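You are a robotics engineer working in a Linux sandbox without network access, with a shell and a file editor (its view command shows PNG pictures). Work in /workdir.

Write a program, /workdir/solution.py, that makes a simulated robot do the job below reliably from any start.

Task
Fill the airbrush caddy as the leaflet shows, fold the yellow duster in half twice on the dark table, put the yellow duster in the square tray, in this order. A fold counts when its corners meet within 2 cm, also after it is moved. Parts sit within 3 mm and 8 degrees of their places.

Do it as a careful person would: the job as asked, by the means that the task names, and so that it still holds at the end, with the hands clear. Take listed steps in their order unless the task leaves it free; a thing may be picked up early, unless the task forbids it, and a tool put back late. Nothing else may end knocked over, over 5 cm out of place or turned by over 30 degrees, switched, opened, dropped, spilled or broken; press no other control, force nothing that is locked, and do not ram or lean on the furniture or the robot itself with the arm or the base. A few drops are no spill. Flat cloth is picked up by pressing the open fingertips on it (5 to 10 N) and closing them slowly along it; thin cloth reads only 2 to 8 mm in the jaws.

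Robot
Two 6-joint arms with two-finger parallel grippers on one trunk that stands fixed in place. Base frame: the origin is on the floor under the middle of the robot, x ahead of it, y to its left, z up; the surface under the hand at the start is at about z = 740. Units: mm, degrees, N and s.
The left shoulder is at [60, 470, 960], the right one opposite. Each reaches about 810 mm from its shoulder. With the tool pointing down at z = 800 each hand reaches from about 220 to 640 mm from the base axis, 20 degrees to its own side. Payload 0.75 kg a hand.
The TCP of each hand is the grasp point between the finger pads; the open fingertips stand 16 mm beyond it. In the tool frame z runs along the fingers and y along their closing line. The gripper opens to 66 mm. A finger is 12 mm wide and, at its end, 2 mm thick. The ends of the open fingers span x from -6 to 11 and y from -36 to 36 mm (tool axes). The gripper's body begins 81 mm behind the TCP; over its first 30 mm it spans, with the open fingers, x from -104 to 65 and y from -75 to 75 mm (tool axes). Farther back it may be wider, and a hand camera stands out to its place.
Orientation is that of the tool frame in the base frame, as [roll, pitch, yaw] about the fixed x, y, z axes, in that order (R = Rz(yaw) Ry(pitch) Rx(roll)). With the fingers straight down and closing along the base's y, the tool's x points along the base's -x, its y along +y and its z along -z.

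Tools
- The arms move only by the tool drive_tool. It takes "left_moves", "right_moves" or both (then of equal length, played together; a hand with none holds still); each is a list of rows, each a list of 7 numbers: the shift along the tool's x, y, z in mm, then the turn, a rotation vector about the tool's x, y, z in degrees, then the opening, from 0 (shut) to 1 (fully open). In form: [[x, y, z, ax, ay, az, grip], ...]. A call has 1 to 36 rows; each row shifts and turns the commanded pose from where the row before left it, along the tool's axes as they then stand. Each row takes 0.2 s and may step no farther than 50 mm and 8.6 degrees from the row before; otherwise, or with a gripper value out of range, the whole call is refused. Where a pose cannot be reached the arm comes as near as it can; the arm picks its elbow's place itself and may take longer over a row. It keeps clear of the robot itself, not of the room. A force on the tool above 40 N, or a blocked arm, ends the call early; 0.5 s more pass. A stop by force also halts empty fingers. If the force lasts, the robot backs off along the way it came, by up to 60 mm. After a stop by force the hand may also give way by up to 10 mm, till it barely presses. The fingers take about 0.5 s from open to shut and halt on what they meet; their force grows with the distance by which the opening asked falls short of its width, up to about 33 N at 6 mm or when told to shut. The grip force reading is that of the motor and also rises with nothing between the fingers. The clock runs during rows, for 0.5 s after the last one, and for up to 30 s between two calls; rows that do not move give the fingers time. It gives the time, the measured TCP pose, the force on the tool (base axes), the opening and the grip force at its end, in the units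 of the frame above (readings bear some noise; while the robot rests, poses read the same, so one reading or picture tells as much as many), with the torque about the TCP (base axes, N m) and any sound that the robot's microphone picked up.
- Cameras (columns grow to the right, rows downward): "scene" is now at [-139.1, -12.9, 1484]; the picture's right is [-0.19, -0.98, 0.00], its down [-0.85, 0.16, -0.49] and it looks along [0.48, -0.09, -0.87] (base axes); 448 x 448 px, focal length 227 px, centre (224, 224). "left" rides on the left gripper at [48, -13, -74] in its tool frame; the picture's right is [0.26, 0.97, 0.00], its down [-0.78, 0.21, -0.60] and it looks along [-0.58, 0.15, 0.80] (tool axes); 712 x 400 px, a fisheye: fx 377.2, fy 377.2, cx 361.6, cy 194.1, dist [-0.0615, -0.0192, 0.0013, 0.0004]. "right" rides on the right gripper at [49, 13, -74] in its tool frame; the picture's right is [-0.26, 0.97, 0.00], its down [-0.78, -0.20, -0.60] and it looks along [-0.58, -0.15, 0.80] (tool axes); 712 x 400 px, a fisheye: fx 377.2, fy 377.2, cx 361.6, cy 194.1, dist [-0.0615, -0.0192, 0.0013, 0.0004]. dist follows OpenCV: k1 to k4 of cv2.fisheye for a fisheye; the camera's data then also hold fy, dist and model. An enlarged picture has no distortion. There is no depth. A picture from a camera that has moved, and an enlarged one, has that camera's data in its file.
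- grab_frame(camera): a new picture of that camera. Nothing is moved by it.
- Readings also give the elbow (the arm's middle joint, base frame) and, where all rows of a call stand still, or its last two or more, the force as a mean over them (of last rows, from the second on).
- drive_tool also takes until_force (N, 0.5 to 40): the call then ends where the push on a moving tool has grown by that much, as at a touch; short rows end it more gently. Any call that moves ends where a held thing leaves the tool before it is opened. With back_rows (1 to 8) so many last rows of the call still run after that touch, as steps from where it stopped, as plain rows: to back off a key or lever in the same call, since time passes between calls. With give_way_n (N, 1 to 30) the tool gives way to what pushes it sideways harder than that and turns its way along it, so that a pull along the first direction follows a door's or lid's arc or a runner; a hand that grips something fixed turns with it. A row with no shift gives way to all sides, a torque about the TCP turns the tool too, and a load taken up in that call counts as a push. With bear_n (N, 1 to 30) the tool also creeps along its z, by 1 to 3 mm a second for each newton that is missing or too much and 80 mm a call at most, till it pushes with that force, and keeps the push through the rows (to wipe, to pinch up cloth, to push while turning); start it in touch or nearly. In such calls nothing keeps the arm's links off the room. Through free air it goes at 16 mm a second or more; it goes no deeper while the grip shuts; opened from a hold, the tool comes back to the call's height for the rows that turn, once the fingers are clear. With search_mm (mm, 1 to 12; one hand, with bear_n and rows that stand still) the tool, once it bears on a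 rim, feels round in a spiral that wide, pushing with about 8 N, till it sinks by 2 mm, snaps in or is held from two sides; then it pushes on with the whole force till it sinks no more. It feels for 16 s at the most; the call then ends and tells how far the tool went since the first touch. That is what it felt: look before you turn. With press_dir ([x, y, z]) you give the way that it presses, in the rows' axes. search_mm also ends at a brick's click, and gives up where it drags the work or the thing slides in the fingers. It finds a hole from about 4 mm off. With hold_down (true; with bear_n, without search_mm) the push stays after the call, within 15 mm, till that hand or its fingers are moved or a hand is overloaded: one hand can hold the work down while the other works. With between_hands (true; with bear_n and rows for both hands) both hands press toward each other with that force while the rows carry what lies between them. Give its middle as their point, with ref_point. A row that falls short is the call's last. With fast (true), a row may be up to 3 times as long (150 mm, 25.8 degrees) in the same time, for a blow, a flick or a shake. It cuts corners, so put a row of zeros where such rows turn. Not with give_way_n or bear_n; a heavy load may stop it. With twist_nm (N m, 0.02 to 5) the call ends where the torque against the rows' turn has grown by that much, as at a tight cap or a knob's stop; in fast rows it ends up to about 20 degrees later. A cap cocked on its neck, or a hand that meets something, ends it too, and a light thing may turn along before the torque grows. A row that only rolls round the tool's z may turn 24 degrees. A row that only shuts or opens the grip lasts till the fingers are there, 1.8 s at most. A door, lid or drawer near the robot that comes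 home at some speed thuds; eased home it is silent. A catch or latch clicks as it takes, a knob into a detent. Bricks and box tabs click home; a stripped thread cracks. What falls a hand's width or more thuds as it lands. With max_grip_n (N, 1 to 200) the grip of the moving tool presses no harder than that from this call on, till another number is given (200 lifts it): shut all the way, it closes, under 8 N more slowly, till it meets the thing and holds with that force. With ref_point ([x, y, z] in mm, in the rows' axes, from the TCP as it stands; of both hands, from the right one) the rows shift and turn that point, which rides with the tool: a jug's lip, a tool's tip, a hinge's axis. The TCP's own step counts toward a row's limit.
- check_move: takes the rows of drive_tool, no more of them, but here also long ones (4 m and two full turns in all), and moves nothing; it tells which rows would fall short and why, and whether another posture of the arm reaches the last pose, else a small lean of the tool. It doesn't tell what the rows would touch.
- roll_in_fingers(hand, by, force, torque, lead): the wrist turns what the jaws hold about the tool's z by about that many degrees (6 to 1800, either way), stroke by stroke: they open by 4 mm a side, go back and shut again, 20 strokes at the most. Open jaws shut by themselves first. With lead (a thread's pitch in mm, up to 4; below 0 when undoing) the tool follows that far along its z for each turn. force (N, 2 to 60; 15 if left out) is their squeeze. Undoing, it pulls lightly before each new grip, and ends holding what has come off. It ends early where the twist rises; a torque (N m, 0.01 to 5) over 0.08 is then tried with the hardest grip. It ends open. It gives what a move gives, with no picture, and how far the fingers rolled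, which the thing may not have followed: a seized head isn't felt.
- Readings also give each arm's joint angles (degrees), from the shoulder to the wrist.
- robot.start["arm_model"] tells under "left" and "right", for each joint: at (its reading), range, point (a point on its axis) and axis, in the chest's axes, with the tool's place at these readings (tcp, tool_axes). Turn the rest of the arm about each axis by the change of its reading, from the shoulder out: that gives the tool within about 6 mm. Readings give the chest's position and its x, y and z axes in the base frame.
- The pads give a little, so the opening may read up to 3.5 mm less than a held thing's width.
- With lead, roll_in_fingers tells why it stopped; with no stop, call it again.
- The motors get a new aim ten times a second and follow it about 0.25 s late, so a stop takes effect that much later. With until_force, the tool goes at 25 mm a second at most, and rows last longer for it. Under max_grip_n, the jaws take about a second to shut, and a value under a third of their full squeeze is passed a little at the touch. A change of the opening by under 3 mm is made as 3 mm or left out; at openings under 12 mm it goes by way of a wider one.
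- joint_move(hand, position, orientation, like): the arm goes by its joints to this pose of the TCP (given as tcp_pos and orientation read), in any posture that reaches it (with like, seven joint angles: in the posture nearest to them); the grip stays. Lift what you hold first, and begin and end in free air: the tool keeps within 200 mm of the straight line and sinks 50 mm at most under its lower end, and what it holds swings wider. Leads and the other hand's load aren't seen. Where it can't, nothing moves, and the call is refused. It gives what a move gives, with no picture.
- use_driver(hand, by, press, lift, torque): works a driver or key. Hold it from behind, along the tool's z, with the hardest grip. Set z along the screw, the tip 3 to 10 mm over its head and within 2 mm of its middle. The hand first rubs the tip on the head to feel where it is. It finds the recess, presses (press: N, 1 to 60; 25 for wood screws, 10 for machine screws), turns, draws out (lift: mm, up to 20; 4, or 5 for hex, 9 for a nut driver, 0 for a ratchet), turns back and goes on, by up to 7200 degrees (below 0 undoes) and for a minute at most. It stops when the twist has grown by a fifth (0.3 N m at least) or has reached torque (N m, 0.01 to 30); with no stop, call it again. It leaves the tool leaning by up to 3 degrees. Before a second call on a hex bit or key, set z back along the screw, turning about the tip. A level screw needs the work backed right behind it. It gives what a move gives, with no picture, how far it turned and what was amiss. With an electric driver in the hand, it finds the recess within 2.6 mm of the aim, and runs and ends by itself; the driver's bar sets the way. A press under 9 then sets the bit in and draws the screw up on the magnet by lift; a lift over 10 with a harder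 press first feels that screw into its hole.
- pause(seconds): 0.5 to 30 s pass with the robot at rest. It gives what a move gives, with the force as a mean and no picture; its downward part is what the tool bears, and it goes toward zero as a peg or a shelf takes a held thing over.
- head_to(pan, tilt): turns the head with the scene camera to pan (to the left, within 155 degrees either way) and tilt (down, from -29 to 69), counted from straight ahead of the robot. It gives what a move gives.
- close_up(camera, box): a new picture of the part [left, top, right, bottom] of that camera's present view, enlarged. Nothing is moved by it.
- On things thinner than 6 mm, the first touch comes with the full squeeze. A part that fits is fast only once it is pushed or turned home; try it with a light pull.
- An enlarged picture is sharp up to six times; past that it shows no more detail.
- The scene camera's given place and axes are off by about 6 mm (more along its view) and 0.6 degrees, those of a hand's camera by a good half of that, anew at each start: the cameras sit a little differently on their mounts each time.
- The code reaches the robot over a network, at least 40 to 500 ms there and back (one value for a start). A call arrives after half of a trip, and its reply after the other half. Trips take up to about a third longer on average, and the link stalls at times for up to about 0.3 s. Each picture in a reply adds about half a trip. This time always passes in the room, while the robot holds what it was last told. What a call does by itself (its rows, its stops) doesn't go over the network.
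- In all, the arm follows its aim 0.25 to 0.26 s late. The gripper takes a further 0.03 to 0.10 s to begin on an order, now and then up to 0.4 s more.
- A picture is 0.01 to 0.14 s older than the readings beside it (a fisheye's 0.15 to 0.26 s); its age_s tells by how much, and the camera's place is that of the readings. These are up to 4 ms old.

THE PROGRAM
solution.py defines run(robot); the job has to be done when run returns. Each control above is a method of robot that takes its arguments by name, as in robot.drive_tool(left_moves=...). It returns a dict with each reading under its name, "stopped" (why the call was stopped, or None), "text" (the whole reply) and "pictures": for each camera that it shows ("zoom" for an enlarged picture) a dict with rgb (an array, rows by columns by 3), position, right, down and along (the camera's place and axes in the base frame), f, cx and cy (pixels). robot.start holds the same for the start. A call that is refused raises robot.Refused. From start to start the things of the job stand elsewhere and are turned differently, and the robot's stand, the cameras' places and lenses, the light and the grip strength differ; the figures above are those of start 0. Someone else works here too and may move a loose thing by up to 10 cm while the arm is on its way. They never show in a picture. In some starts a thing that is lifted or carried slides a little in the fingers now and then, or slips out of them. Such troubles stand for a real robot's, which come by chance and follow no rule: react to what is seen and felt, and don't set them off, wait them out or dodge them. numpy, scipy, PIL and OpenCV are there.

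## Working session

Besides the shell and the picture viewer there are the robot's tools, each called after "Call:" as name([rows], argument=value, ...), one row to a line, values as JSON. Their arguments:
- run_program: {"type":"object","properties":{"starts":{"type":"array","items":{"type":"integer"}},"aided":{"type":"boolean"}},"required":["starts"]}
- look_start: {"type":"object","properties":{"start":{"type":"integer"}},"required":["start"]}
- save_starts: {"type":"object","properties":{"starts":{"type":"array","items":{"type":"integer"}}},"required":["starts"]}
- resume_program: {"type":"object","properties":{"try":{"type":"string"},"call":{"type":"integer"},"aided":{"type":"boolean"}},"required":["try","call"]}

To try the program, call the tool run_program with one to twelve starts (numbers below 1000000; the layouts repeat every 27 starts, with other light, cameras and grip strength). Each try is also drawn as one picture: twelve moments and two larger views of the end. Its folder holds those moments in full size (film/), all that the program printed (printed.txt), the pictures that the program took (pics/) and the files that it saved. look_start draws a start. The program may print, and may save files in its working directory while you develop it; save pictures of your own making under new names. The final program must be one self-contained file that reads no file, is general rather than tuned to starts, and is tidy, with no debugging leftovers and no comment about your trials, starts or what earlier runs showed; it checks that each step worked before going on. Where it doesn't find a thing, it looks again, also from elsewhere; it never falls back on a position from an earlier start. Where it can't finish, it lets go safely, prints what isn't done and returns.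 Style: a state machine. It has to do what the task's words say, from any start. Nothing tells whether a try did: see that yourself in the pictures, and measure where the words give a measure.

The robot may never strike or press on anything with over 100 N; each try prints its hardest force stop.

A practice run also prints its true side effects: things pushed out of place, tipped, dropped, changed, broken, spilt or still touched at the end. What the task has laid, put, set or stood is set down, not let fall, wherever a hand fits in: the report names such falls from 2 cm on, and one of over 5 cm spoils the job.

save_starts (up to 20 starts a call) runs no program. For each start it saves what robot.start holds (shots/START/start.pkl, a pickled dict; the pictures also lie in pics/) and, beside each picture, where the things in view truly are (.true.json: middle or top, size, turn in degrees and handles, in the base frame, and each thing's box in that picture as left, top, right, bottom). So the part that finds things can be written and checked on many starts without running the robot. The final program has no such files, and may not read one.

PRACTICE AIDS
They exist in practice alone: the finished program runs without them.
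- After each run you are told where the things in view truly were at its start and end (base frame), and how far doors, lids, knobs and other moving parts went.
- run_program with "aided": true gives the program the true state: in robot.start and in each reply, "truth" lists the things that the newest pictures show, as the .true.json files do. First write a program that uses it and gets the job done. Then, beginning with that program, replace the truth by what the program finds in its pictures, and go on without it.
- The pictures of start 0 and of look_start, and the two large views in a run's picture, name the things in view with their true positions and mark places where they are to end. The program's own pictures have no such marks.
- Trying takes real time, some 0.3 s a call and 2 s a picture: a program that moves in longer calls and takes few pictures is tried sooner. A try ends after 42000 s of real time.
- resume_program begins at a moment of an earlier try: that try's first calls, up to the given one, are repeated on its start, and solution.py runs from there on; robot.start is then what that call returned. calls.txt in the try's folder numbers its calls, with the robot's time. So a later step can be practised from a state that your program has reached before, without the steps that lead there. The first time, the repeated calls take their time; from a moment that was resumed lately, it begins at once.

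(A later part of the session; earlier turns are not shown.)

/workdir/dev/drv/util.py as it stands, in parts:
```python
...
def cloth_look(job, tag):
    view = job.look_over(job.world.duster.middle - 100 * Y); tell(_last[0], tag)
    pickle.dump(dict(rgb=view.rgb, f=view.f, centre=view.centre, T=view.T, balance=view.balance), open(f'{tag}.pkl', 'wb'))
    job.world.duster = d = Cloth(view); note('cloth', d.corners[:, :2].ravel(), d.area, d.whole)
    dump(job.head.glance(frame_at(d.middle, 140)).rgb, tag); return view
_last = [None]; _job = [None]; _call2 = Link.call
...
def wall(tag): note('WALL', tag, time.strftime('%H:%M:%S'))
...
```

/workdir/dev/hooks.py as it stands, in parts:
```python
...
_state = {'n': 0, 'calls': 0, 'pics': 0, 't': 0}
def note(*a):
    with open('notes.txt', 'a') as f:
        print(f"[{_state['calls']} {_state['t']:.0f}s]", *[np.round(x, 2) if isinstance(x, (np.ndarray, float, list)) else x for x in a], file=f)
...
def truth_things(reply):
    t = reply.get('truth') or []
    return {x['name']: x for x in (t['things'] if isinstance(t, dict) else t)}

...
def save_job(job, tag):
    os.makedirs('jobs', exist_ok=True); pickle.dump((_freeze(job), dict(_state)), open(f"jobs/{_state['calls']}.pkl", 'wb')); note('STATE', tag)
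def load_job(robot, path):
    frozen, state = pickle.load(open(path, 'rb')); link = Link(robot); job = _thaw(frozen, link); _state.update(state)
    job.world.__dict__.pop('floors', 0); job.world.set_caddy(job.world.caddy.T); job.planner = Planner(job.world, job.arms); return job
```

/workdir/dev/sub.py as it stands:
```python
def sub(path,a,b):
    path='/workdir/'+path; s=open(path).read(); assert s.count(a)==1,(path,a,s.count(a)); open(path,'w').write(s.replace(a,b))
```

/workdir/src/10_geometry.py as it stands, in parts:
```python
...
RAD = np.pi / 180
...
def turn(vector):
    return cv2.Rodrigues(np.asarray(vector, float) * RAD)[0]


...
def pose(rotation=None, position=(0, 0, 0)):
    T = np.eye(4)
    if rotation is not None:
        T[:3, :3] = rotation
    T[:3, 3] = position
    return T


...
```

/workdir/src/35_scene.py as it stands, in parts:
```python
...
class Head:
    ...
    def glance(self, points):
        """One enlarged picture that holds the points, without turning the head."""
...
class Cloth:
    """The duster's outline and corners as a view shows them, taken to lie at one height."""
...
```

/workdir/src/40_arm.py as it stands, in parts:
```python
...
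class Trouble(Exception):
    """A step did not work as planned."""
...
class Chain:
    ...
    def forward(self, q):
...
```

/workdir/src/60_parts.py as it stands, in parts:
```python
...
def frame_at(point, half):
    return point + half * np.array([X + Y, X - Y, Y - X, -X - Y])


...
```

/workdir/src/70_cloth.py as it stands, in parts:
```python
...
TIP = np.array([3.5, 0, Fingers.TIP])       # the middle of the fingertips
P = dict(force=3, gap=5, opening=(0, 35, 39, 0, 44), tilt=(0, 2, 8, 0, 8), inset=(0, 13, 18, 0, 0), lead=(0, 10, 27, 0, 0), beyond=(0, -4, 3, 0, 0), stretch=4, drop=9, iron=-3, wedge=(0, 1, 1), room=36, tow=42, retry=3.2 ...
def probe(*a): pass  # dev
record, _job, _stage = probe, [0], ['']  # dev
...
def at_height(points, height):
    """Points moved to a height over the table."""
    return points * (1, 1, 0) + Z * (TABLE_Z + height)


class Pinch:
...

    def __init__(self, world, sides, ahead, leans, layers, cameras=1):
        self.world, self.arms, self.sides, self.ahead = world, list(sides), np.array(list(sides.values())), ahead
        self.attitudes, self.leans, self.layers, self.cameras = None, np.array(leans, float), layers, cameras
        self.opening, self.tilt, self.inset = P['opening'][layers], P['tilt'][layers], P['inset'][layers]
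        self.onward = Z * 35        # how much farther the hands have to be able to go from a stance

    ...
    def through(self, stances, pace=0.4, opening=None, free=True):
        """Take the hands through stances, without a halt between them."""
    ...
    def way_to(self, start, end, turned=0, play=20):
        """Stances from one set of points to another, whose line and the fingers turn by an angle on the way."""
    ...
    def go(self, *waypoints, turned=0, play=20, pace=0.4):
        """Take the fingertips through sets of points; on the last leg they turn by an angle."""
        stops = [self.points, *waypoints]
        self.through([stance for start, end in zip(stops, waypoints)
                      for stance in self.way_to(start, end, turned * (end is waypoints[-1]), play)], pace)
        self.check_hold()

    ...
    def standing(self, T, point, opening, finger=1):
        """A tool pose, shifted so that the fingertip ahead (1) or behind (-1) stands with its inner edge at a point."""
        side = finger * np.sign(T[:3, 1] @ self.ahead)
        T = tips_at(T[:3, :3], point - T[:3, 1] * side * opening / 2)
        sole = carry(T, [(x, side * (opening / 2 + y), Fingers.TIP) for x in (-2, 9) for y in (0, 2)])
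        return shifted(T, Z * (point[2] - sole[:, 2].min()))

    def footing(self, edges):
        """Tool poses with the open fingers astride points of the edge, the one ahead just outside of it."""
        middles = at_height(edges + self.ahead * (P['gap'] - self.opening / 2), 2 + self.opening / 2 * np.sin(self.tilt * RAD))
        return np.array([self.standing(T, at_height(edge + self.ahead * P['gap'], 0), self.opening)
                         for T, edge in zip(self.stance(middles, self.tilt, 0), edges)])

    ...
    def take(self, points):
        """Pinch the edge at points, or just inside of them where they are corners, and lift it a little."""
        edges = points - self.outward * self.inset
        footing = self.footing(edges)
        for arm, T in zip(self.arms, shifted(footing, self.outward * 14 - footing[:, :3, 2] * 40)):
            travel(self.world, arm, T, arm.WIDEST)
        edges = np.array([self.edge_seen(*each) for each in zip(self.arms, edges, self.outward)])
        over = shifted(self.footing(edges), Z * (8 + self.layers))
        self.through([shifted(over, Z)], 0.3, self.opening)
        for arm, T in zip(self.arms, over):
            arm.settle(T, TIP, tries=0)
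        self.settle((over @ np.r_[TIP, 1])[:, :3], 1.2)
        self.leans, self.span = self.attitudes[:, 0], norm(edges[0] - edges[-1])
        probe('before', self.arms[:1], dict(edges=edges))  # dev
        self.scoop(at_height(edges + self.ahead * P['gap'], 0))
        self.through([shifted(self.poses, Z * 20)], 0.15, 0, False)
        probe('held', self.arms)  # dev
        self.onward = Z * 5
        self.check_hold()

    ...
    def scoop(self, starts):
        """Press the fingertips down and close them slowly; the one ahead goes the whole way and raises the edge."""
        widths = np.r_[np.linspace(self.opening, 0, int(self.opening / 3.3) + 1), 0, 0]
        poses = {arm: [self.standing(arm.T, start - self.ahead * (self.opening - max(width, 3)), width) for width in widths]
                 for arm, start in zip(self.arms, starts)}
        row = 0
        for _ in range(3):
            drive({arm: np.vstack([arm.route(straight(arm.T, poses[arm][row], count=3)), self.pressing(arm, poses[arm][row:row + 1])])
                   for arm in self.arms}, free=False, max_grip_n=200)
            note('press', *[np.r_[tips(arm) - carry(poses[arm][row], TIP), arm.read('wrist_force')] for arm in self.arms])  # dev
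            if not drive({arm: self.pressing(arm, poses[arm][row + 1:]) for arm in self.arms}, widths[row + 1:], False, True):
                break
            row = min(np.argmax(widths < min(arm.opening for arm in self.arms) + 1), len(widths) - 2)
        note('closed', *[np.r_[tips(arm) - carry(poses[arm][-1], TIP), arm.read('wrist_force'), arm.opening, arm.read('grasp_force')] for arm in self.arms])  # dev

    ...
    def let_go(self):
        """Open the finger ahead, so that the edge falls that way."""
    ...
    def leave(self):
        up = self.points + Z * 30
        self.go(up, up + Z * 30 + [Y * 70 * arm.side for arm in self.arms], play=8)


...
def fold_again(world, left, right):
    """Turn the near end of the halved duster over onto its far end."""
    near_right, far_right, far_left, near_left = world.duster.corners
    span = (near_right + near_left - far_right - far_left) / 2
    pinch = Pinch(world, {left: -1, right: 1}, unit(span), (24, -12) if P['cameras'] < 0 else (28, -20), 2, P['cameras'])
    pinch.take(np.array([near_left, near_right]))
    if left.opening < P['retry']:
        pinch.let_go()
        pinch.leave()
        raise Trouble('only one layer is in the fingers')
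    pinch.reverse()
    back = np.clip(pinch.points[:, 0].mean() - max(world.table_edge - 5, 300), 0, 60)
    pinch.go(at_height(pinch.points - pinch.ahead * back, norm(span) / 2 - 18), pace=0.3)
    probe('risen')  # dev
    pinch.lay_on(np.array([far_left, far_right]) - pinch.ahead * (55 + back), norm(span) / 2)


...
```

```bash
cd /workdir; cat src/60_parts.py; sed -n 1,400p src/35_scene.py
```

```text
# ------------------------------------------------------- handling the parts

def frame_round(thing, margin):
    """Points round a thing, to frame a picture."""
    points = carry(thing.T, thing.shape.surface(12)[0])
    return np.concatenate([points + step * margin for step in (X, -X, Y, -Y)])


def frame_at(point, half):
    return point + half * np.array([X + Y, X - Y, Y - X, -X - Y])


def park(world, arm):
    """Take a hand out to its side, where it hides nothing."""
    if not arm.parked:
        goal = pose(pointing(0), (330, 540 * arm.side, 1050))
        if world is None:
            arm.jump(arm.chain.joints(goal))
        else:
            travel(world, arm, goal, arm.WIDEST)
        arm.parked = True


def withdraw(world, arm):
    """Lift an empty hand straight up from wherever it was left."""
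    if arm.T[2, 3] < BOARD_Z + 110:
        way = straight(arm.T, raised(arm.T, BOARD_Z + 110), 0.3)
        reachable = np.cumprod(arm.margin(arm.calibration.joints(way)).min(1) > -1.4) > 0
        if reachable.any():
            arm.follow(arm.route(way[reachable]), free=False)


def hover(world, arm, target, distance, turned=0, lean=0):
    """Bring the hand camera over a target, at a distance that is safe for what is known of the arm."""
    heading = bearing(target - arm.chain.shoulder) + turned
    unsure = arm.uncertainty(viewpoint(world, arm, target, distance, heading, lean, 20))
    goal = viewpoint(world, arm, target, distance, heading, lean, min(10 + 3 * unsure, 80))
    travel(world, arm, goal, arm.WIDEST, min(12 + 2 * unsure, 35))


def calibrate(world, arm):
    """Learn how the hand truly lies from views of the caddy and of the fingertips."""
    target = carry(world.caddy.T, (10, 0, Caddy.TOP))
    frame = carry(world.caddy.T, list(itertools.product((-150, 110), (-150, 150), (15,))))
    views, fingertips = 0, False
    for turned, lean in ((0, 10), (50, 10), (-155, -25), (-40, 20), (20, 0), (0, 25)):
        hover(world, arm, target, 250, turned, lean)
        fingertips = fingertips or arm.find_fingertips()
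        view = arm.look(frame)
        if arm.observe(view, world.caddy, world.others()) is not None:
            views, reference = views + 1, board_tones(view, world)
            arm.tones = arm.tones if reference is None else reference
        note('calibrate', arm.name, views, fingertips, arm.tones, arm.calibration.state[:6])  # dev
        if views >= 3 and fingertips:
            break
    if not views:
        raise Trouble(f'the {arm.name} hand does not see the caddy')
    arm.calibrated = True


def calibrate_over_duster(world, arm, views):
    """Extend what is known of the arm to its postures over the duster."""
    for turned, lean in ((0, 0), (-50 * arm.side, 15), (40 * arm.side, -10))[:views]:
        hover(world, arm, world.duster.middle, 260, turned, lean)
        arm.observe(arm.look(world.duster.corners), world.duster.landmark(), world.others())


def examine(world, arm, name):
    """Find out from close by how a part lies."""
    part = world.parts[name]
    for turned in (0, -70 * arm.side, 50 * arm.side):
        hover(world, arm, part.middle, 130 + part.shape.reach, turned)
        view = arm.look(frame_at(part.middle, part.shape.reach + 22))
        seen = Finder(view, world).find([name]).get(name)
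        if seen is not None and norm(seen.middle - part.middle) < 40:
            seen.plain, world.parts[name] = True, seen
            return
    raise Trouble(f'the {name} is not where it was seen')


def matching_tool(tool, held, goal):
    """The tool pose nearest to `tool` that puts a held part at a goal pose."""
    if held.shape is AIRBRUSH:
        return goal @ inverse(held.T)
    rotation = swing(tool[:3, :3] @ held.T[:3, 2], goal[:3, 2]) @ tool[:3, :3]
    return pose(rotation, goal[:3, 3] - rotation @ held.T[:3, 3])


class Handler:
    """Carries out one move of a part."""
    SQUEEZE = 20
    DEPTH = Caddy.TOP - Caddy.FLOOR

    def __init__(self, world, move):
        self.world, self.move, self.arm, self.name = world, move, move.arm, move.part.name
        self.opening = move.width + PLAY

    def run(self):
        self.take()
        self.put()

    def put(self):
        self.bring()
        if self.move.final and self.name in KIT:
            self.seat()
        else:
            self.set_down()
        self.release()

    def sight(self, margin):
        """Look at the part where it is expected, and note where it is."""
        arm, world, expected = self.arm, self.world, self.world.parts[self.name]
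        view, others = arm.look(frame_round(expected, margin)), world.others(self.name) + [world.caddy]
        seen = arm.observe(view, expected, others)
        note('  merit', seen and merit_of(view, seen, others), seen and np.array(seen.why), view.balance)  # dev
        if seen is None or view.edge_match(seen, others) < 0.25:
            raise Trouble(f'the {self.name} is not where it was expected')
        world.parts[self.name] = seen
        return seen

    def take(self):
        arm, world, part = self.arm, self.world, self.move.part
        held = part.at(inverse(self.move.pick) @ part.T)
        unsure = arm.uncertainty(self.move.pick)
        tool, wide = self.move.pick, min(self.opening + 24, arm.WIDEST)
        travel(world, arm, clear_above(world, arm, tool, hand_cloud(arm, wide), least=38 + 3 * unsure), wide)
        tool = matching_tool(tool, held, self.sight(10 + 2 * unsure).T)
        arm.move(shifted(tool, Z * 24), self.opening)
        arm.settle(shifted(tool, Z * 24), within=1.5)
        part = self.sight(8)
        tool = matching_tool(tool, held, part.T)
        arm.move(shifted(tool, Z), pace=0.3)
        arm.settle(tool, PAD, within=0.9)
        note('at grasp', unsure, arm.miss(tool, PAD))  # dev
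        if norm(arm.miss(tool, PAD)) > 4:
            raise Trouble(f'the fingers do not get round the {self.name}')
        held = part.at(inverse(arm.T) @ part.T)
        arm.follow([arm.q] * 5, 0, False, max_grip_n=self.SQUEEZE)
        note('closed', arm.opening, self.move.width, arm.read('grasp_force'))  # dev
        if abs(arm.opening + 1 - self.move.width) > 3.5:
            arm.set_opening(self.opening)
            raise Trouble(f'the fingers did not close on the {self.name}')
        arm.held = held.at(shifted(held.T, -Y * held.middle[1])) if held.shape is not AIRBRUSH else held
        del world.parts[self.name]

    def inspect(self, doubt):
        """Measure, in one picture, the caddy and how the part sits in the fingers."""
        arm, world = self.arm, self.world
        arm.check_hold(self.move.width)
        load = arm.held.at(arm.T @ arm.held.T)
        frame = frame_round(load, 6)
        if self.move.final:
            frame = np.vstack([frame, self.move.goal[:3, 3] + [(x, y, 12) for x in (-42, 42) for y in (-55, 55)]])
        view = arm.look(frame)
        if self.move.final and arm.observe(view, world.caddy, world.others() + [load], least=0.4) is None:
            raise Trouble('the caddy is not where it was')
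        load = arm.held.at(arm.T @ arm.held.T)
        pad = lever(load.T[:3, 3] - carry(arm.T, PAD))
        doubt = pad @ spread(np.multiply((1, 0.4, 1), doubt), np.multiply((0.6, 2.5, 0.6), doubt), arm.T[:3, :3]) @ pad.T
        found = search(load, view, doubt, world.others() + [world.caddy])
        note('in hand', twist_between(arm.held.T, inverse(arm.T) @ found.T), round(found.found, 2), arm.opening)  # dev
        if found.found < 0.35:
            raise Trouble(f'the {self.name} is not seen in the fingers')
        arm.held = load.at(inverse(arm.T) @ found.T)

    def tool_at(self, height):
        """The tool pose that holds the part this high over its goal."""
        return shifted(matching_tool(self.move.place, self.arm.held, self.move.goal), Z * height)

    def height(self):
        return (self.arm.T @ self.arm.held.T)[2, 3] - self.move.goal[2, 3]

    def bring(self):
        arm, world = self.arm, self.world
        cloud = np.vstack([hand_cloud(arm, self.move.width), carry(arm.held.T, arm.held.shape.surface(9)[0])])
        travel(world, arm, clear_above(world, arm, self.tool_at(0), cloud))
        self.inspect(2)

    def seat(self):
        """Line the part up over its hole and lower it to the bottom."""
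        arm, depth = self.arm, self.DEPTH
        for attempt in range(4):
            arm.move(self.tool_at(depth + 6), pace=0.4)
            self.inspect(0.7)
            foot = arm.held.T[:3, 3]
            arm.move(self.tool_at(depth + 3), pace=0.3)
            arm.settle(self.tool_at(depth + 2.5), foot)
            note('over hole', arm.miss(self.tool_at(depth + 2.5), foot))  # dev
            arm.move(self.tool_at(depth - 6), pace=0.1, free=False)
            note('entered', self.height(), arm.miss(self.tool_at(0), foot), arm.read('wrist_force'))  # dev
            if self.height() > depth - 3 and attempt:
                arm.bear(6, search_mm=4)
                note('searched', self.height(), arm.miss(self.tool_at(0), foot), arm.link.readings['text'][:400])  # dev
            if 1 < self.height() < depth - 3:
                arm.move(self.tool_at(-2), pace=0.15, free=False)
                note('bottom', self.height(), arm.miss(self.tool_at(0), foot), arm.read('wrist_force'))  # dev
            if self.height() < 3:
                return
        raise Trouble(f'the {self.name} does not go into its place')

    def set_down(self):
        """Lower the part until it stands."""
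        arm = self.arm
        arm.move(self.tool_at(7), pace=0.4)
        self.inspect(0.7)
        arm.move(self.tool_at(3), pace=0.3)
        arm.settle(self.tool_at(2.5), arm.held.T[:3, 3], 0.6 if self.move.final else 1.5)
        arm.move(self.tool_at(-0.5), pace=0.1, free=False)
        note('set down', self.height(), arm.miss(self.tool_at(0), PAD))  # dev

    def release(self):
        """Open the fingers, draw back and see how the part has come to rest."""
        arm, world = self.arm, self.world
        arm.check_hold(self.move.width)
        expected = Thing(self.name, arm.held.shape, world.place(self.name) if self.move.final else self.move.goal)
        arm.follow([arm.q] * 3, np.linspace(self.move.width, self.opening, 3), False)
        arm.held, world.parts[self.name] = None, expected
        arm.move(clear_above(world, arm, arm.T, hand_cloud(arm, self.opening), least=30), pace=0.25)
        if self.move.final or self.name in KIT:
            self.sight(14)
        else:
            expected.plain = False


# --------------------------------------------------------------- the scene

class Head:
    """The scene camera, with the correction that makes the table level in its pictures."""
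    DOUBT = spread(7, 0.7)

    def __init__(self, link):
        self.link, self.correction, self.tones = link, np.eye(4), np.float32([5.25, -0.04, 0])
        self.f = link.robot.start['pictures']['scene']['f']
        self.eye = np.array(link.robot.start['pictures']['scene']['position'])

    def survey(self, target, columns=3, rows=2, f=1200):
        """Turn to a point and join enlarged pictures into one view."""
        way = target - self.eye
        self.link.call('head_to', pan=float(bearing(way)), tilt=float(np.clip(90 - angle(way, -Z), 0, 68)))
        tile = int(round(448 * self.f / f))
        left, top = 224 - columns * tile // 2, 224 - rows * tile // 2
        boxes = [[left + i * tile, top + j * tile, left + (i + 1) * tile, top + (j + 1) * tile]
                 for j in range(rows) for i in range(columns)]
        view = self.stitch([self.link.call('close_up', camera='scene', box=box)['pictures']['zoom'] for box in boxes], columns)
        self.T = view.T
        return view

    def glance(self, points):
        """One enlarged picture that holds the points, without turning the head."""
        uv = View(np.zeros((1, 1, 3), np.uint8), self.f, (224, 224), self.T).project(points)
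        half = max(np.ptp(uv, axis=0).max() / 2 + 2, 38)
        centre = np.clip((uv.min(0) + uv.max(0)) / 2, half, 448 - half)
        box = np.r_[centre - half, centre + half].astype(int).tolist()
        view = self.stitch([self.link.call('close_up', camera='scene', box=box)['pictures']['zoom']], 1)
        balance(view, self.tones)
        return view

    def stitch(self, tiles, columns):
        """Join tiles, each brought to the exposure of its neighbours."""
        def gain(a, b):
            return np.median((a.mean(0) + 2) / (b.mean(0) + 2))
        images = [tile['rgb'].astype(np.float32) for tile in tiles]
        for k, image in enumerate(images):
            gains = [gain(images[k - columns][-2:], image[:2])] if k >= columns else []
            if k % columns:
                gains.append(gain(images[k - 1][:, -2:].swapaxes(0, 1), image[:, :2].swapaxes(0, 1)))
            image *= np.mean(gains or 1)
        rgb = np.vstack([np.hstack(images[k:k + columns]) for k in range(0, len(images), columns)])
        first = tiles[0]
        return View(rgb.clip(0, 255).astype(np.uint8), first['f'], (first['cx'], first['cy']),
                    camera_pose(first) @ self.correction)

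    def confirms(self, view, world):
        """Whether the caddy is still where it was."""
        caddy = world.caddy
        found = search(caddy, view, spread([2, 2, 0.3], [0.05, 0.05, 1]), world.others())
        return found.found > 0.5 and norm(twist_between(caddy.T, found.T) * (1, 1, 0, 0, 0, 2)) < 2

    def level(self, view, caddy):
        """Fit the caddy and its board, and correct the camera so that they lie flat. Gives the caddy's pose."""
        both = Compound([(CADDY, np.eye(4)), (BOARD, BOARD_FROM_CADDY)], (-91, 0, 0), 230)
        for shape, reaches in ((CADDY, (7, 5, 3.5, 2.5)), (both, (5, 3.5, 2.5, 2, 1.5)), (both, (2, 1.5))):
            H = lever(caddy[:3, 3] - view.eye)
            doubt = H @ self.DOUBT @ H.T + spread([60, 60, 0.1], [0.01, 0.01, 10])
            found = fit(Thing('caddy', shape, caddy), [view], doubt, reaches=reaches)
            if found.found < 0.4:
                raise Trouble('the caddy is not seen')
            error = self.DOUBT @ H.T @ np.linalg.solve(doubt, twist_between(caddy, found.T))
            level = twisted(view.T, -error)
            seen = level @ inverse(view.T) @ found.T
            caddy = pose(turn(Z * bearing(seen[:3, 0])), (*seen[:2, 3], BOARD_Z))
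            self.correction, view.T = self.correction @ inverse(view.T) @ level, level
        return caddy


def find_caddy(view):
    """The rough pose of the caddy, by the pattern of its holes and rings seen from above."""
    low, step, half = np.array([200, -600]), 2.0, 66
    flat = tones(view.from_above(low, (900, 800), BOARD_Z + Caddy.TOP, step)[0]) * View.EDGE_WEIGHTS
    cells = np.dstack(np.meshgrid(*[np.arange(-half, half + 1) * step] * 2, [0], indexing='ij'))
    best = (-1, None)
    for heading in range(-45, 46, 3):
        local = cells @ turn(Z * heading)
        on_top = CADDY.rack.distance(local + Z) < 0
        pattern = np.zeros(local.shape, np.float32)
        for _, ring, place, radius in KIT.values():
            out = norm(local[..., :2] - place) - radius
            pattern[out < Caddy.RING_WIDTH] = np.subtract(TONES[ring][0], TONES['wood'][0]) * View.EDGE_WEIGHTS
            pattern[out < 0] = (-0.6, 0, 0)
        pattern[on_top] -= pattern[on_top].mean(0)
        mask = on_top.astype(np.float32)
        mean, square = (cv2.filter2D(image, -1, mask / mask.sum()) for image in (flat, flat * flat))
        match = sum(cv2.filter2D(flat[..., k], -1, pattern[..., k] * mask) for k in range(3))
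        match /= np.sqrt(((square - mean * mean).sum(-1) + 0.01) * mask.sum() * (pattern[on_top] ** 2).sum())
        cell = np.unravel_index(match.argmax(), match.shape)
        if match[cell] > best[0]:
            best = (match[cell], pose(turn(Z * heading), (*(low + np.array(cell) * step), BOARD_Z)))
    note('caddy match', best[0])  # dev
    if best[0] < 0.4:
        raise Trouble('the caddy is not seen')
    return best[1]


def board_tones(view, world):
    """The board's tones in a view: the reference for that camera's colours."""
    grid = np.stack(np.meshgrid(np.linspace(-160, 10, 18), np.linspace(-140, 140, 28), 0), -1).reshape(-1, 3)
    points = carry(world.board.T, grid)
    points = points[view.visible(points, world.others())]
    if len(points) < 40:
        return None
    return np.median(sample(view.sharp, view.project(points)), 0) / View.EDGE_WEIGHTS


def balance(view, reference):
    """Set a view's reference tones; its exposure is the one that best explains the backdrops."""
    pixels = view.sharp[::12, ::12].reshape(-1, 3) / View.EDGE_WEIGHTS - reference
    exposures = np.arange(-0.6, 0.61, 0.05, dtype=np.float32)[:, None] * np.float32(X)
    fitness = [np.log(Colours(pixels - exposure).backdrop).mean() - exposure[0] ** 2 for exposure in exposures]
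    view.balance = reference + exposures[np.argmax(fitness)]


def attitudes(shape):
    """Rotations in which a part may be found, each with a cost for being unusual."""
    if shape is AIRBRUSH:
        return [(turn(Z * heading) @ turn(X * roll), 0.02) for heading in range(0, 360, 6) for roll in (0, 180)]
    return [(np.eye(3), 0)] + [(turn(Z * heading) @ turn(Y * tilt), cost)
                               for tilt, step, cost in ((24, 45, 0.08), (90, 15, 0.08)) for heading in range(0, 360, step)]


def lowered(world, thing, eye):
    """A thing moved along the line of sight to where it rests on something."""
    way = (thing.middle - eye) / (eye[2] - thing.middle[2])
    points = carry(thing.T, thing.shape.surface(4)[0])
    drops = points[:, 2].min() - TABLE_Z - np.arange(0, 40, 0.5)
    gaps = np.min([floor.distance(points + drops[:, None, None] * way).min(1) for floor in world.floors], 0)
    first = np.argmax(gaps > -1.5)
    return thing.at(shifted(thing.T, way * drops[first + np.argmax(np.minimum(gaps[first:first + 4], -0.1))]))


def wobble(world, thing):
    """How many mm a thing is from standing steadily on what lies under it."""
    points = carry(thing.T, thing.shape.surface(3)[0])
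    gaps = np.min([floor.distance(points) for floor in world.floors], 0)
    weight = carry(thing.T, thing.shape.middle + Y * 16 * (thing.shape is AIRBRUSH))
    for gap in range(1, 12):
        feet = points[gaps < gap, :2].astype(np.float32)
        if len(feet) > 2 and cv2.pointPolygonTest(cv2.convexHull(feet), tuple(weight[:2]), False) >= 0:
            break
    return gap


def merit_of(view, thing, others=()):
    """How well a thing at a pose explains a view: about 1 where it is right."""
    inside, around = view.colour_match(thing, others)
    thing.why = (view.edge_match(thing, others), inside, around)  # dev
    return view.edge_match(thing, others) + 0.7 * (min(inside, 0.75) - around)


FAINT_COLOURS = ('black', 'brass', 'steel')


class Finder:
    """Finds loose parts anywhere in a view by their colours and outlines."""

    def __init__(self, view, world):
        self.view, self.world = view, world
        self.shrink = max(1.6 * view.scale(view.on_plane(view.size / 2, BOARD_Z)), 1)
        small = cv2.resize(view.rgb, None, fx=1 / self.shrink, fy=1 / self.shrink, interpolation=cv2.INTER_AREA)
        self.colours = Colours(tones(small) - view.balance)
        uv = (np.dstack(np.indices(small.shape[:2])[::-1]) + 0.5) * self.shrink
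        ground = view.on_plane(uv, BOARD_Z + 20)
        self.open = ((world.reachable(ground) | world.reachable(view.on_plane(uv, TABLE_Z)))
                     * np.where(world.caddy.distance(ground - 10 * Z) < 0, 0.4, 1))
        self.sure = []

    def spots(self, material, count):
        """Places in the picture with a patch of a colour."""
        likeness = self.colours[material]
        score = (cv2.GaussianBlur(likeness, (0, 0), 3) - cv2.GaussianBlur(likeness, (0, 0), 12)) * self.open
        spots = (np.array([cell[::-1] for cell in peaks(score, 8, 40) if score[cell] > 0.04]).reshape(-1, 2) + 0.5) * self.shrink
        return spots[self.view.visible(self.view.on_plane(spots, TABLE_Z - 5), self.sure)][:count] if len(spots) else []

    def matches(self, name, uv, key):
        """The best fits of a part whose key colour is near a pixel, each with its merit."""
        view, shape, reach = self.view, shape_of(name), 17
        centre = view.on_plane(uv, BOARD_Z + 10)
        scale = view.scale(centre)
        patch = Patch(view, uv, (1.6 * shape.reach + reach + 5) * scale, scale)
        points, materials = shape.surface(3)
        anchor, rough = points[materials == key].mean(0), []
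        for rotation, cost in attitudes(shape):
            lying_cup = key == 'steel' and rotation[2, 2] < 0.5
            thing = Thing(name, shape, pose(rotation, centre - rotation @ (shape.middle if lying_cup else anchor)))
            score = (cv2.GaussianBlur(patch.edge_score(*view.trace(thing.T, *view.outline(thing)), reach * scale), (0, 0), 1)
                     + 0.4 * patch.colour_score(*view.coloured(thing), reach * scale))
            cell = peaks(score, 1, 1)[0]
            shift = view.on_plane(uv + patch.shifts(score)[cell], centre[2]) - centre
            rough.append((score[cell] - cost, thing.at(shifted(thing.T, shift)), cost))
        rough.sort(key=lambda match: -match[0])
        fits = [self.refined(thing, cost) for merit, thing, cost in rough[:4] if merit > max(0.3, rough[0][0] - 0.15)]
        if shape is AIRBRUSH and fits:
            best = max(fits, key=lambda match: match[0])[1]
            rolled = [best.at(best.T @ pose(turn(X * roll))) for roll in range(0, 360, 15)]
            rolled = [thing for thing in rolled if -0.5 < thing.T[2, 1] < 0.75]
            rolled.sort(key=lambda thing: 0.02 * wobble(self.world, lowered(self.world, thing, view.eye)) - merit_of(view, thing))
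            fits += [self.refined(thing, 0.02) for thing in rolled[:6]]
        return fits

    def refined(self, thing, cost):
        view = self.view
        doubt = spread([4, 4, 1], 7 if cost else 1.5)
        found = fit(lowered(self.world, thing, view.eye), [view], doubt, reaches=(7, 5, 3.5, 2.5, 2, 1.5))
        thing = lowered(self.world, thing.at(found.T), view.eye)
        sight = np.r_[unit(thing.middle - view.eye), 0, 0, 0] * (4 if cost else 1)
        thing.plain = not cost
        thing.doubt = (np.linalg.inv(np.linalg.inv(doubt) + found.information / 20) + spread([2, 2, 1], 0.7)
                       + np.outer(sight, sight))
        cost += 0.025 * max(wobble(self.world, thing) - 2, 0) + 0.15 * (self.world.caddy.distance(thing.middle - 25 * Z) < 0)
        return merit_of(view, thing, self.sure) - cost - (not self.world.reachable(thing.middle)), thing

    def find(self, names):
        """Give each part the best match that no other part has taken."""
        taken, matches = [part for part in self.world.parts.values() if part.name not in names], []
        self.sure = list(taken)
        for name in sorted(names, key=lambda name: (key_colour(name) in FAINT_COLOURS, -shape_of(name).reach)):
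            key = key_colour(name)
            own = [match for uv in self.spots(key, 10 if key in FAINT_COLOURS else 4) for match in self.matches(name, uv, key)]
            self.sure += [thing for merit, thing in sorted(own, key=lambda match: -match[0])[:1] if merit > 1.05 and key != 'steel']
            matches += own
        found = {}
        self.all = matches  # dev
        for merit, thing in sorted(matches, key=lambda match: -match[0]):
            core = carry(thing.T, thing.shape.surface(5)[0] * 0.7 + thing.shape.middle * 0.3)
            if merit > 0.6 and thing.name not in found and all(other.distance(core).min() > 0 for other in taken):
                found[thing.name] = thing
                thing.merit = merit  # dev
                taken.append(thing)
        return found


class Flat:
    """A thin thing with a closed outline in its xy plane."""

    def __init__(self, outline):
        self.outline, self.middle, self.reach = outline, outline.mean(0), 0

    def edges(self, eye, step):
        return self.outline, unit(np.roll(self.outline, -2, 0) - np.roll(self.outline, 2, 0))


def yellow_outline(view, low, high, height):
    """The outline of the largest yellow patch in a rectangle at one height, and its area."""
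    flat, covered = view.from_above(low, high, height, 1)
    image = tones(cv2.GaussianBlur(flat, (0, 0), 0.8)) - view.balance
    mask = cv2.morphologyEx(np.uint8(Colours(image).yellowness * covered > 0.5), cv2.MORPH_OPEN, np.ones((3, 3), np.uint8))
    # The sheen on a fold is paler than the rest.
    mask |= cv2.morphologyEx(mask, cv2.MORPH_CLOSE, np.ones((15, 15), np.uint8)) & (image[..., 2] > 0.22) & (image[..., 0] > -0.1)
    contours = cv2.findContours(mask, cv2.RETR_EXTERNAL, cv2.CHAIN_APPROX_NONE)[0]
    if not contours or max(map(cv2.contourArea, contours)) < 150:
        raise Trouble('the duster is not seen')
    contour = max(contours, key=cv2.contourArea)
    return np.c_[contour[:, 0, ::-1] + low, np.full(len(contour), height)], cv2.contourArea(contour)


def cloth_rim(view, near, reach=50):
    """The duster's outline round a place."""
    return yellow_outline(view, near[:2] - reach, near[:2] + reach, near[2])[0]


def cloth_corner(view, near, outward, reach=50):
    """The duster's corner that points outward, sought round a place."""
    rim, outward = cloth_rim(view, near, reach), unit(outward)
    along = rim @ outward
    corner = rim[along > along.max() - 1].mean(0) + outward
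    if abs(corner - near).max() > reach - 3 or not view.visible(corner + np.outer((2, 4), outward), []).all():
        raise Trouble("the duster's corner is not seen")
    return corner


class Cloth:
    """The duster's outline and corners as a view shows them, taken to lie at one height."""

    def __init__(self, view, height=TABLE_Z + 1):
        rim, self.area = yellow_outline(view, (150, -800), (850, 700), height)
        if self.area < 6000:
            raise Trouble('the duster is not seen')
        self.whole = view.covers(view.project(rim), 6).all()
        self.middle = rim.mean(0)
        self.outline = rim + unit(rim - self.middle) * 0.5
        self.heading = (cv2.minAreaRect(np.float32(rim[:, :2]))[2] + 45) % 90 - 45
        # Near right, far right, far left, near left.
        self.corners = np.array([self.outline[np.argmax(self.outline @ towards(self.heading + diagonal))]
                                 for diagonal in (-135, -45, 45, 135)])

    def edge_near(self, point, outward):
        """Where a line through a point leaves the duster."""
        offsets = self.outline - point
        along = offsets @ outward
        return point + outward * along[norm(offsets - np.outer(along, outward)) < 5].max(initial=-99)

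    def landmark(self):
        smooth = sum(np.roll(self.outline, k, 0) for k in range(-2, 3))[::4] / 5
        return Thing('duster', Flat(smooth - self.middle), pose(position=self.middle), spread([1.5, 1.5, 1], 0.3))


def find_tray(view):
    """The tray, as a light square on dark ground."""
    low, step, half = np.array([150, -800]), 4.0, 42
    flat, covered = view.from_above(low, (850, 700), TABLE_Z + 12, step)
    image = tones(flat) - view.balance
    light = np.clip(image[..., 0] - 2 * abs(image[..., 2] - 0.12) + 0.25, 0, 0.4) / 0.4
    cells = np.dstack(np.meshgrid(*[np.arange(-half, half + 1) * step] * 2, [0], indexing='ij'))
    best = (-1, None)
    for heading in range(-45, 45, 5):
        out = abs(cells @ turn(Z * heading)).max(-1)
        inside, border = np.float32(out < 92), np.float32((out > 108) & (out < 120))
        score = (cv2.filter2D(np.float32(light * covered), -1, inside / inside.sum())
                 - cv2.filter2D(np.float32(np.where(covered, light, 0.7)), -1, border / border.sum()))
        cell = np.unravel_index(score.argmax(), score.shape)
        if score[cell] > best[0]:
            best = (score[cell], pose(turn(Z * heading), (*(low + np.array(cell) * step), TABLE_Z)))
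    note('tray match', best[0], best[1][:3, 3])  # dev
    if best[0] < 0.5:
        raise Trouble('the tray is not seen')
    tray = Thing('tray', TRAY, best[1])
    found = search(tray, view, spread([4, 4, 0.3], [0.1, 0.1, 2]))
    return tray.at(found.T) if found.found > 0.5 else tray
```

```bash
cd /workdir; cat src/50_plan.py | sed -n 1,175p; cat dev/build.py dev/sub.py dev/dry7.py
```

```text
# ---------------------------------------------------------------- planning

class World:
    """What is known of the table and the things on it."""

    def __init__(self, caddy):
        self.parts, self.duster, self.tray = {}, None, None
        self.set_caddy(caddy)

    def set_caddy(self, caddy):
        self.caddy = Thing('caddy', CADDY, caddy, spread(0.15, 0.08))
        self.board = Thing('board', BOARD, caddy @ BOARD_FROM_CADDY)
        self.table = Thing('table', Block((-2000, -2000, 0), (2000, 2000, TABLE_Z)), np.eye(4))
        self.table_edge, self.board_edge = caddy[0, 3] - 297, caddy[1, 3] - 151
        # The hands stay off the wall behind the caddy, the leaflet stand beside it and the robot's own base.
        self.walls = [Thing('wall', Block((175, -2000, -10), (900, 2000, 900)), caddy),
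                      Thing('leaflet', Block((0, -640, -20), (200, -155, 305)), caddy @ pose(turn(Y * 22), (14, 0, -10))),
                      Thing('robot', Block((-500, -2000, 0), (176, 2000, 890)), np.eye(4))]

    @property
    def floors(self):
        """What things may stand on."""
        return [self.table, self.board, self.caddy] + ([self.tray] if self.tray else [])

    def place(self, name):
        """The pose of a part when it is in the caddy."""
        if name == 'airbrush':
            return self.caddy.T @ Caddy.GROOVE
        return self.caddy.T @ pose(position=(*KIT[name][2], Caddy.FLOOR))

    def error(self, part):
        """Distance and angle of a part from its place."""
        goal = self.place(part.name)
        turned = norm(twist_between(goal, part.T)[3:]) if part.name == 'airbrush' else angle(part.T[:3, 2], goal[:3, 2])
        return norm(part.middle - part.at(goal).middle), turned

    def reachable(self, points):
        """Whether points are over the open table tops."""
        x, y, _ = np.moveaxis(carry(inverse(self.caddy.T), points), -1, 0)
        return (x > -300) & (x < np.where(y > -165, 170, 25))

    def others(self, name=None):
        return [part for part in self.parts.values() if part.name != name]

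    def clearance(self, poses, cloud, skip=None, off_walls=0):
        """Least distance of a cloud in the tool frame from everything, for each pose.
        The fingertips may come three times as near to what things stand on."""
        points = (cloud @ np.swapaxes(poses[:, :3, :3], 1, 2) + poses[:, None, :3, 3]).reshape(-1, 3)
        gap = np.full(len(points), 40.0)
        low = np.flatnonzero(points[:, 2] < TABLE_Z + 130)
        for thing in self.floors:
            gap[low] = np.minimum(gap[low], thing.distance(points[low]))
        gap *= np.tile(np.where(abs(cloud[:, 2] - Fingers.TIP + 4) < 7, 3, 1), len(poses))
        for thing in self.others(skip):
            near = low[((points[low] - thing.middle) ** 2).sum(1) < (thing.shape.reach + 30) ** 2]
            gap[near] = np.minimum(gap[near], thing.distance(points[near]))
        for thing in self.walls:
            gap[thing.distance(points) < off_walls] = -1
        return gap.reshape(len(poses), -1).min(1)

    def has_room(self, part):
        """Whether a part would lie flat at its pose, with room round it."""
        points = carry(part.T, part.shape.surface(8)[0])
        on_board = self.board.distance(points * (1, 1, 0) + Z * (BOARD_Z - 5)) < 0
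        return on_board.all() == on_board.any() and all(other.distance(points).min() > 14 for other in self.others(part.name) + [self.caddy])

    def free_spots(self, skip):
        """Roomy places on the board, or failing that on the duster, to put a part down for a new grip."""
        grid = np.stack(np.meshgrid(np.arange(-140, 0, 20), np.arange(-120, 121, 20), 0), -1).reshape(-1, 3)
        spots = [(point, 0) for point in carry(self.board.T, grid)]
        if self.duster is not None:
            middle = self.duster.middle
            spots += [(middle + (x, y, 0), 3) for x in range(-90, 91, 30) for y in range(-90, 91, 30)]
        points = np.array([point for point, _ in spots])
        room = np.min([thing.distance(points + 15 * Z) for thing in self.others(skip) + [self.caddy]], 0)
        chosen = []
        for index in np.argsort([extra * 30 - min(gap, 70) for gap, (_, extra) in zip(room, spots)]):
            if room[index] > 32 and all(norm(points[index] - other) > 75 for other, _ in chosen):
                chosen.append(spots[index])
        return chosen


PLAY = 8.0      # how much wider than a part the fingers open
PAD = np.array([3.5, 0, Fingers.TIP - 3.7])     # the point of the pads that a part's axis runs through
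OVER_GROOVE = 3.7       # the fingertips are on the caddy before the airbrush is at the bottom of its groove


def hand_cloud(arm, opening):
    return np.vstack([Fingers(opening).points(), hand_points(arm.side)])


class Holds:
    """The ways to hold a part, or only a given one: tool poses in its frame, widths and costs."""

    def __init__(self, shape, only=None):
        self.spins = np.array([pose(turn(Z * spin)) for spin in range(0, 1 if shape is AIRBRUSH else 360, 10)])
        if only:
            self.T, self.width, self.cost = only[0][None], np.array([only[1]]), np.zeros(1)
            return
        if shape is AIRBRUSH:
            leans, rolls = range(40, 141, 10), range(0, 360, 10)
            grips = [(BARREL_AXIS, 6.3, height, extra) for height, extra in ((-11, 0), (2, 0.3), (-28, 1.5), (36, 2))]
            grips.append((VALVE_AXIS, 5.5, 18, 2.5))
            options = [(grip, roll, side * lean) for grip in grips[:4] for roll in rolls for lean in leans for side in (1, -1)]
            options += [(grips[4], roll, lean) for roll in (0, 180) for lean in range(-180, 180, 10)]
        else:
            shoulder = shape.z[shape.r > shape.radius - 0.3].max()
            grips = [(np.eye(4), shape.radius, shoulder - below, extra) for below, extra in ((8, 0), (4, 0.5), (14, 0.3))]
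            if shape.height > shoulder + 15:
                grips.append((np.eye(4), 8.2, shoulder + 10, 3))
            leans = (0, 8, 16, 24, 32, 38, 43, 47, 51, 55, 60, 67, 78, 90)
            options = [(grip, 0, lean) for grip in grips for lean in sorted({*leans, *np.negative(leans)})]
        T = np.array([axis @ pose(pointing(roll, lean), Z * height) @ pose(position=-PAD)
                      for (axis, _, height, _), roll, lean in options])
        width, cost = np.array([(2 * grip[1], grip[3]) for grip, _, _ in options]).T
        clouds = {w: np.vstack([Fingers(w + PLAY).points(), hand_points(1), hand_points(-1)]) for w in set(width)}
        free = np.array([shape.distance(carry(tool, clouds[w])).min() > 2 for tool, w in zip(T, width)])
        self.T, self.width, self.cost = T[free], width[free], cost[free]


def posture_cost(arm, poses):
    """How awkward tool poses are for the arm; infinite where it can't take them."""
    q = arm.calibration.joints(poses)
    margin = arm.margin(q)
    cost = (np.maximum(1 - margin / (20, 6, 10, 40, 14, 14), 0) ** 2).sum(-1) * 3
    cost += (q[..., 3] / 110) ** 2 + (q[..., 5] / 170) ** 2
    return np.where(margin.min(-1) > 0, cost, np.inf)


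def best_tools(world, arm, part, holds, wanted, needs_view):
    """For each wanted hold of a part at its pose: the least cost and the tool pose that has it."""
    poses = part.T @ holds.spins[:, None] @ holds.T[None]
    lean = np.arccos(np.clip(-poses[..., 2, 2], -1, 1)) / RAD
    camera_dip = -np.arcsin(np.clip(poses[..., 2, 0], -1, 1)) / RAD
    askew = np.arcsin(np.clip(abs(poses[..., 2, 1]), 0, 1)) / RAD
    cost = (lean / 40) ** 2 + (askew / 8) ** 2 + needs_view * np.minimum(np.maximum(camera_dip - 12, 0) / 8, 3) ** 2
    cost[(lean > 62) | (askew > 40) | ~wanted] = np.inf
    open_ = np.isfinite(cost)
    cost[open_] += posture_cost(arm, poses[open_]) + 0.3 * posture_cost(arm, shifted(poses[open_], Z * 85))
    for width in set(holds.width):
        open_ = np.isfinite(cost) & (holds.width == width)
        if open_.any():
            gap = world.clearance(poses[open_], hand_cloud(arm, width + PLAY), part.name, 10)
            cost[open_] += np.where(gap > 2.5, np.maximum(10 - gap, 0) ** 2 / 8, np.inf)
    best, columns = cost.argmin(0), np.arange(len(holds.T))
    return cost[best, columns], poses[best, columns]


class Move:
    """One arm takes a part with one hold from where it is to a goal."""

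    def __init__(self, cost, arm, part, width, pick, goal, place, final):
        self.cost, self.arm, self.part, self.width = cost, arm, part, width
        self.pick, self.goal, self.place, self.final = pick, goal, place, final


class Planner:
    """Chooses the next move for a part: into its place, or to a spot from where that is easier."""
    DETOUR = 7.0

    def __init__(self, world, arms):
        self.world, self.arms, self.holds = world, arms, {}
        self.random = np.random.default_rng(0)

    def resting_poses(self, part, spot):
        """Poses in which a part may rest at a spot, each with the poses to let go at and their costs."""
        if part.shape is AIRBRUSH:
            flat = [pose(turn(Z * heading), spot + Z * BARREL.radius) for heading in range(30, 390, 30)]
            flat = [T for T in flat if self.world.has_room(part.at(T))]
            # Let go with its valve up, the airbrush rolls over by itself.
            return [(T, [(shifted(T, Z * roll / 12) @ pose(turn(X * roll)), roll / 25) for roll in (0, 25, 50, 68)])
                    for T in flat]
        return [(pose(position=spot), [(pose(position=spot), 0)])]
import glob,sys,re
src=''.join(open(f).read() for f in sorted(glob.glob('/workdir/src/*.py')))
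if len(sys.argv)>1:
    src+=open('/workdir/dev/hooks.py').read()+''.join(open(f'/workdir/dev/drv/{a}.py').read() for a in sys.argv[1:])
else:
    src=''.join(l for l in src.splitlines(True) if not l.rstrip().endswith('# dev'))
compile(src,'solution.py','exec'); open('/workdir/solution.py','w').write(src); print(len(src.splitlines()),'lines')
def sub(path,a,b):
    path='/workdir/'+path; s=open(path).read(); assert s.count(a)==1,(path,a,s.count(a)); open(path,'w').write(s.replace(a,b))
from fake import *
CENTRES={0:(422,-174),1:(472,-124),2:(472,-74),3:(472,-174),4:(422,-74),5:(522,-24),6:(422,-24),8:(522,26),9:(472,-24),10:(522,-124),18:(422,27),21:(422,-124),26:(522,-124)}
def fake_cloth(c,sx,sy,h=-1.3):
    d=object.__new__(Cloth); k=np.array([(-1,-1,0),(1,-1,0),(1,1,0),(-1,1,0)])*(sx/2,sy/2,0)@turn(Z*h).T+(*c,741); d.corners=k; d.middle=k.mean(0); d.area=sx*sy; d.whole=True
    d.outline=np.vstack([np.linspace(k[i],k[(i+1)%4],200) for i in range(4)]); d.heading=h; return d
G['record']=lambda *a:None
for k in('probe','mark','dump','save_job'): G[k]=lambda *a,**k:None
last={}
def cc(view,near,out,reach=0):
    if view is not None and view.hand is not None:
        arm=last['arm']; loc=carry(inverse(view.T),near); off=np.arctan2(norm(loc[:2]),loc[2]); L=arm.lens
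        uv=unit(loc[:2])*off*(1+np.polyval([*L['dist'][::-1],0],off**2))*L['f']+(L['cx'],L['cy']); last.setdefault('v',[]).append(int(uv[1]))
    last['c']=near; return near
G['cloth_corner']=cc; G['cloth_rim']=lambda v,e:e[None]; Head.glance=lambda s,p:None
lk=Arm.look
def look(s,p): last['arm']=s; return lk(s,p)
Arm.look=look
lg=Pinch.let_go
def let(s): last['att']=s.attitudes.ravel().astype(int).tolist(); last['grip']=s.leans.astype(int).tolist(); lg(s)
Pinch.let_go=let
exec(sys.argv[1]) if len(sys.argv)>1 else 0
for n,c in CENTRES.items():
    if len(sys.argv)>2 and str(n) not in sys.argv[2].split(','): continue
    open('notes.txt','w'); t0=time.time()
    f=Fake('005_start6'); f.width=4; job=Job(f); job.world=w=World(pose(None,(c[0]+130,c[1]+314,750))); w.tray=Thing('tray',TRAY,pose(None,(c[0],c[1]-271,740)))
    for name in Job.PARTS: w.parts[name]=Thing(name,shape_of(name),w.place(name))
    for a in job.arms: park(None,a)
    y=np.clip(-110,c[1]-271+(206 if c[0]<500 else 186),c[1]+314-235); x=max(c[0]-17,422); out=[]
    for step,d in((fold_once,fake_cloth((c[0]+12,c[1]+27) if n==26 else c,263,260)),(fold_again,fake_cloth((x,y),260,133,0)),(stow,fake_cloth((max(c[0]-50,420),max(y,c[1]-271+200)),135,133,0))):
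        w.duster=d; last.clear()
        try:
            step(w,*job.arms); out.append(f"{last['grip']}{last['att']} v{last.get('v')}")
        except Trouble as t:
            import traceback; out.append(f"FAIL {t} "+' '.join(x.name+str(x.lineno) for x in traceback.extract_tb(t.__traceback__)[1:5]))
        for a in job.arms: a.parked=False; park(None,a)
    print(n,c,' | '.join(out).replace(', ',','),round(f.t),round(time.time()-t0),flush=True)
```

```bash
cd /workdir/dev; cp ../src/70_cloth.py 70_cloth_021.py; python - <<'E'
from sub import sub
f='src/70_cloth.py'
sub(f,"force=3, gap=5,","force=3, gap=(0, 5, 5, 0, 5), roll=(0, 0, 0, 0, 0), most=22,")
sub(f,"self.opening, self.tilt, self.inset = P['opening'][layers], P['tilt'][layers], P['inset'][layers]","self.opening, self.tilt, self.inset, self.gap = P['opening'][layers], P['tilt'][layers], P['inset'][layers], P['gap'][layers]")
sub(f,"self.ahead * (P['gap'] - self.opening / 2)","self.ahead * (self.gap - self.opening / 2)")
sub(f,"at_height(edge + self.ahead * P['gap'], 0), self.opening)","at_height(edge + self.ahead * self.gap, 0), self.opening)")
sub(f,"self.scoop(at_height(edges + self.ahead * P['gap'], 0))","self.scoop(at_height(edges + self.ahead * self.gap, 2 * (self.gap < 0)))")
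sub(f,"""        poses = {arm: [self.standing(arm.T, start - self.ahead * (self.opening - max(width, 3)), width) for width in widths]
""","""        tilts = np.clip(np.arctan2(P['roll'][self.layers], widths) / RAD, self.tilt, P['most']) - self.tilt
        poses = {arm: [self.standing(pose(turn(self.across * tilt)) @ arm.T, start - self.ahead * (self.opening - max(width, 3)), width)
                       for width, tilt in zip(widths, tilts)]
""")
sub(f,"""        self.go(up, up + Z * 30 + [Y * 70 * arm.side for arm in self.arms], play=8)
""","""        aside = up + Z * 30 + [Y * 70 * arm.side for arm in self.arms]
        self.through(self.way_to(self.points, up, play=8) + self.way_to(up, aside, play=8))
""")
sub(f,"cameras=-1)","cameras=1)")
sub(f,"""    if left.opening < P['retry']:
        pinch.let_go()
        pinch.leave()
        raise Trouble('only one layer is in the fingers')
""","""    probe('taken')  # dev
""")
E
cat > drv/c10.py <<'E'

class Done(Exception): pass
def two(key, value):
    v = list(P[key]); v[2] = value; P[key] = tuple(v)
def resumed(robot, path):
    job = load_job(robot, path); _job[0] = job; _last[0] = robot.start; _state['calls'] = 0
    for a in job.arms: a.aim, a.aim_known, a.parked, a.last_look, a.grip = a.chain.forward(a.q - a.lag.mean(0)), False, True, a.q, a.opening / 66
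    return job
def run(robot):
    wall('start'); job = resumed(robot, JOB); world = job.world
    for k, v in VARIANT.items(): two(k, v) if isinstance(P[k], tuple) else P.update({k: v})
    note('P', str(VARIANT)); job.head.T = job.head.T
    view = job.head.glance(frame_at(world.duster.middle - 80 * Y, 170)); world.duster = Cloth(view)
    job.offset = (world.duster.corners[2:].mean(0) - np.mean(truth_things(_last[0])['yellow duster']['own_corners'][:2], 0)) * (1, 1, 0)
    _stage[0] = '2'
    if STOP:
        old = globals()['probe']
        def stopper(tag, *a):
            if tag == STOP: raise Done()
            old(tag, *a)
        globals()['probe'] = stopper
    try:
        fold_again(world, *job.arms); cloth_look(job, 'quarter'); record(job, 'quarter'); save_job(job, 'quarter')
    except Done: pass
    except Exception:
        import traceback; note('CRASH', traceback.format_exc()[-700:])
    wall('end')
E
cat > var.sh <<'E'
#!/bin/bash
# var.sh JOBPATH STOP "dict(...)"
printf "\nJOB, STOP, VARIANT = '/workdir/runs/%s', '%s', %s\n" "$1" "$2" "$3" > /workdir/dev/drv/v.py
python /workdir/dev/build.py util c9 c10 v
E
chmod +x var.sh; ./var.sh 021_start957/jobs/91.pkl taken "dict(gap=-4, tilt=1, opening=36, inset=20)"; python dry7.py "P.update(gap=(0,5,-4,0,5))" 6
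```

```text
2630 lines
6 (422, -24) [-16,-4][-16,0,-16,-8] v[81,81,133,105,99,104,75,111] | [-28,32][-28,0,32,0] v[62,61,47,62,17,11,32,28] | [0][0,0] vNone 182 5
```

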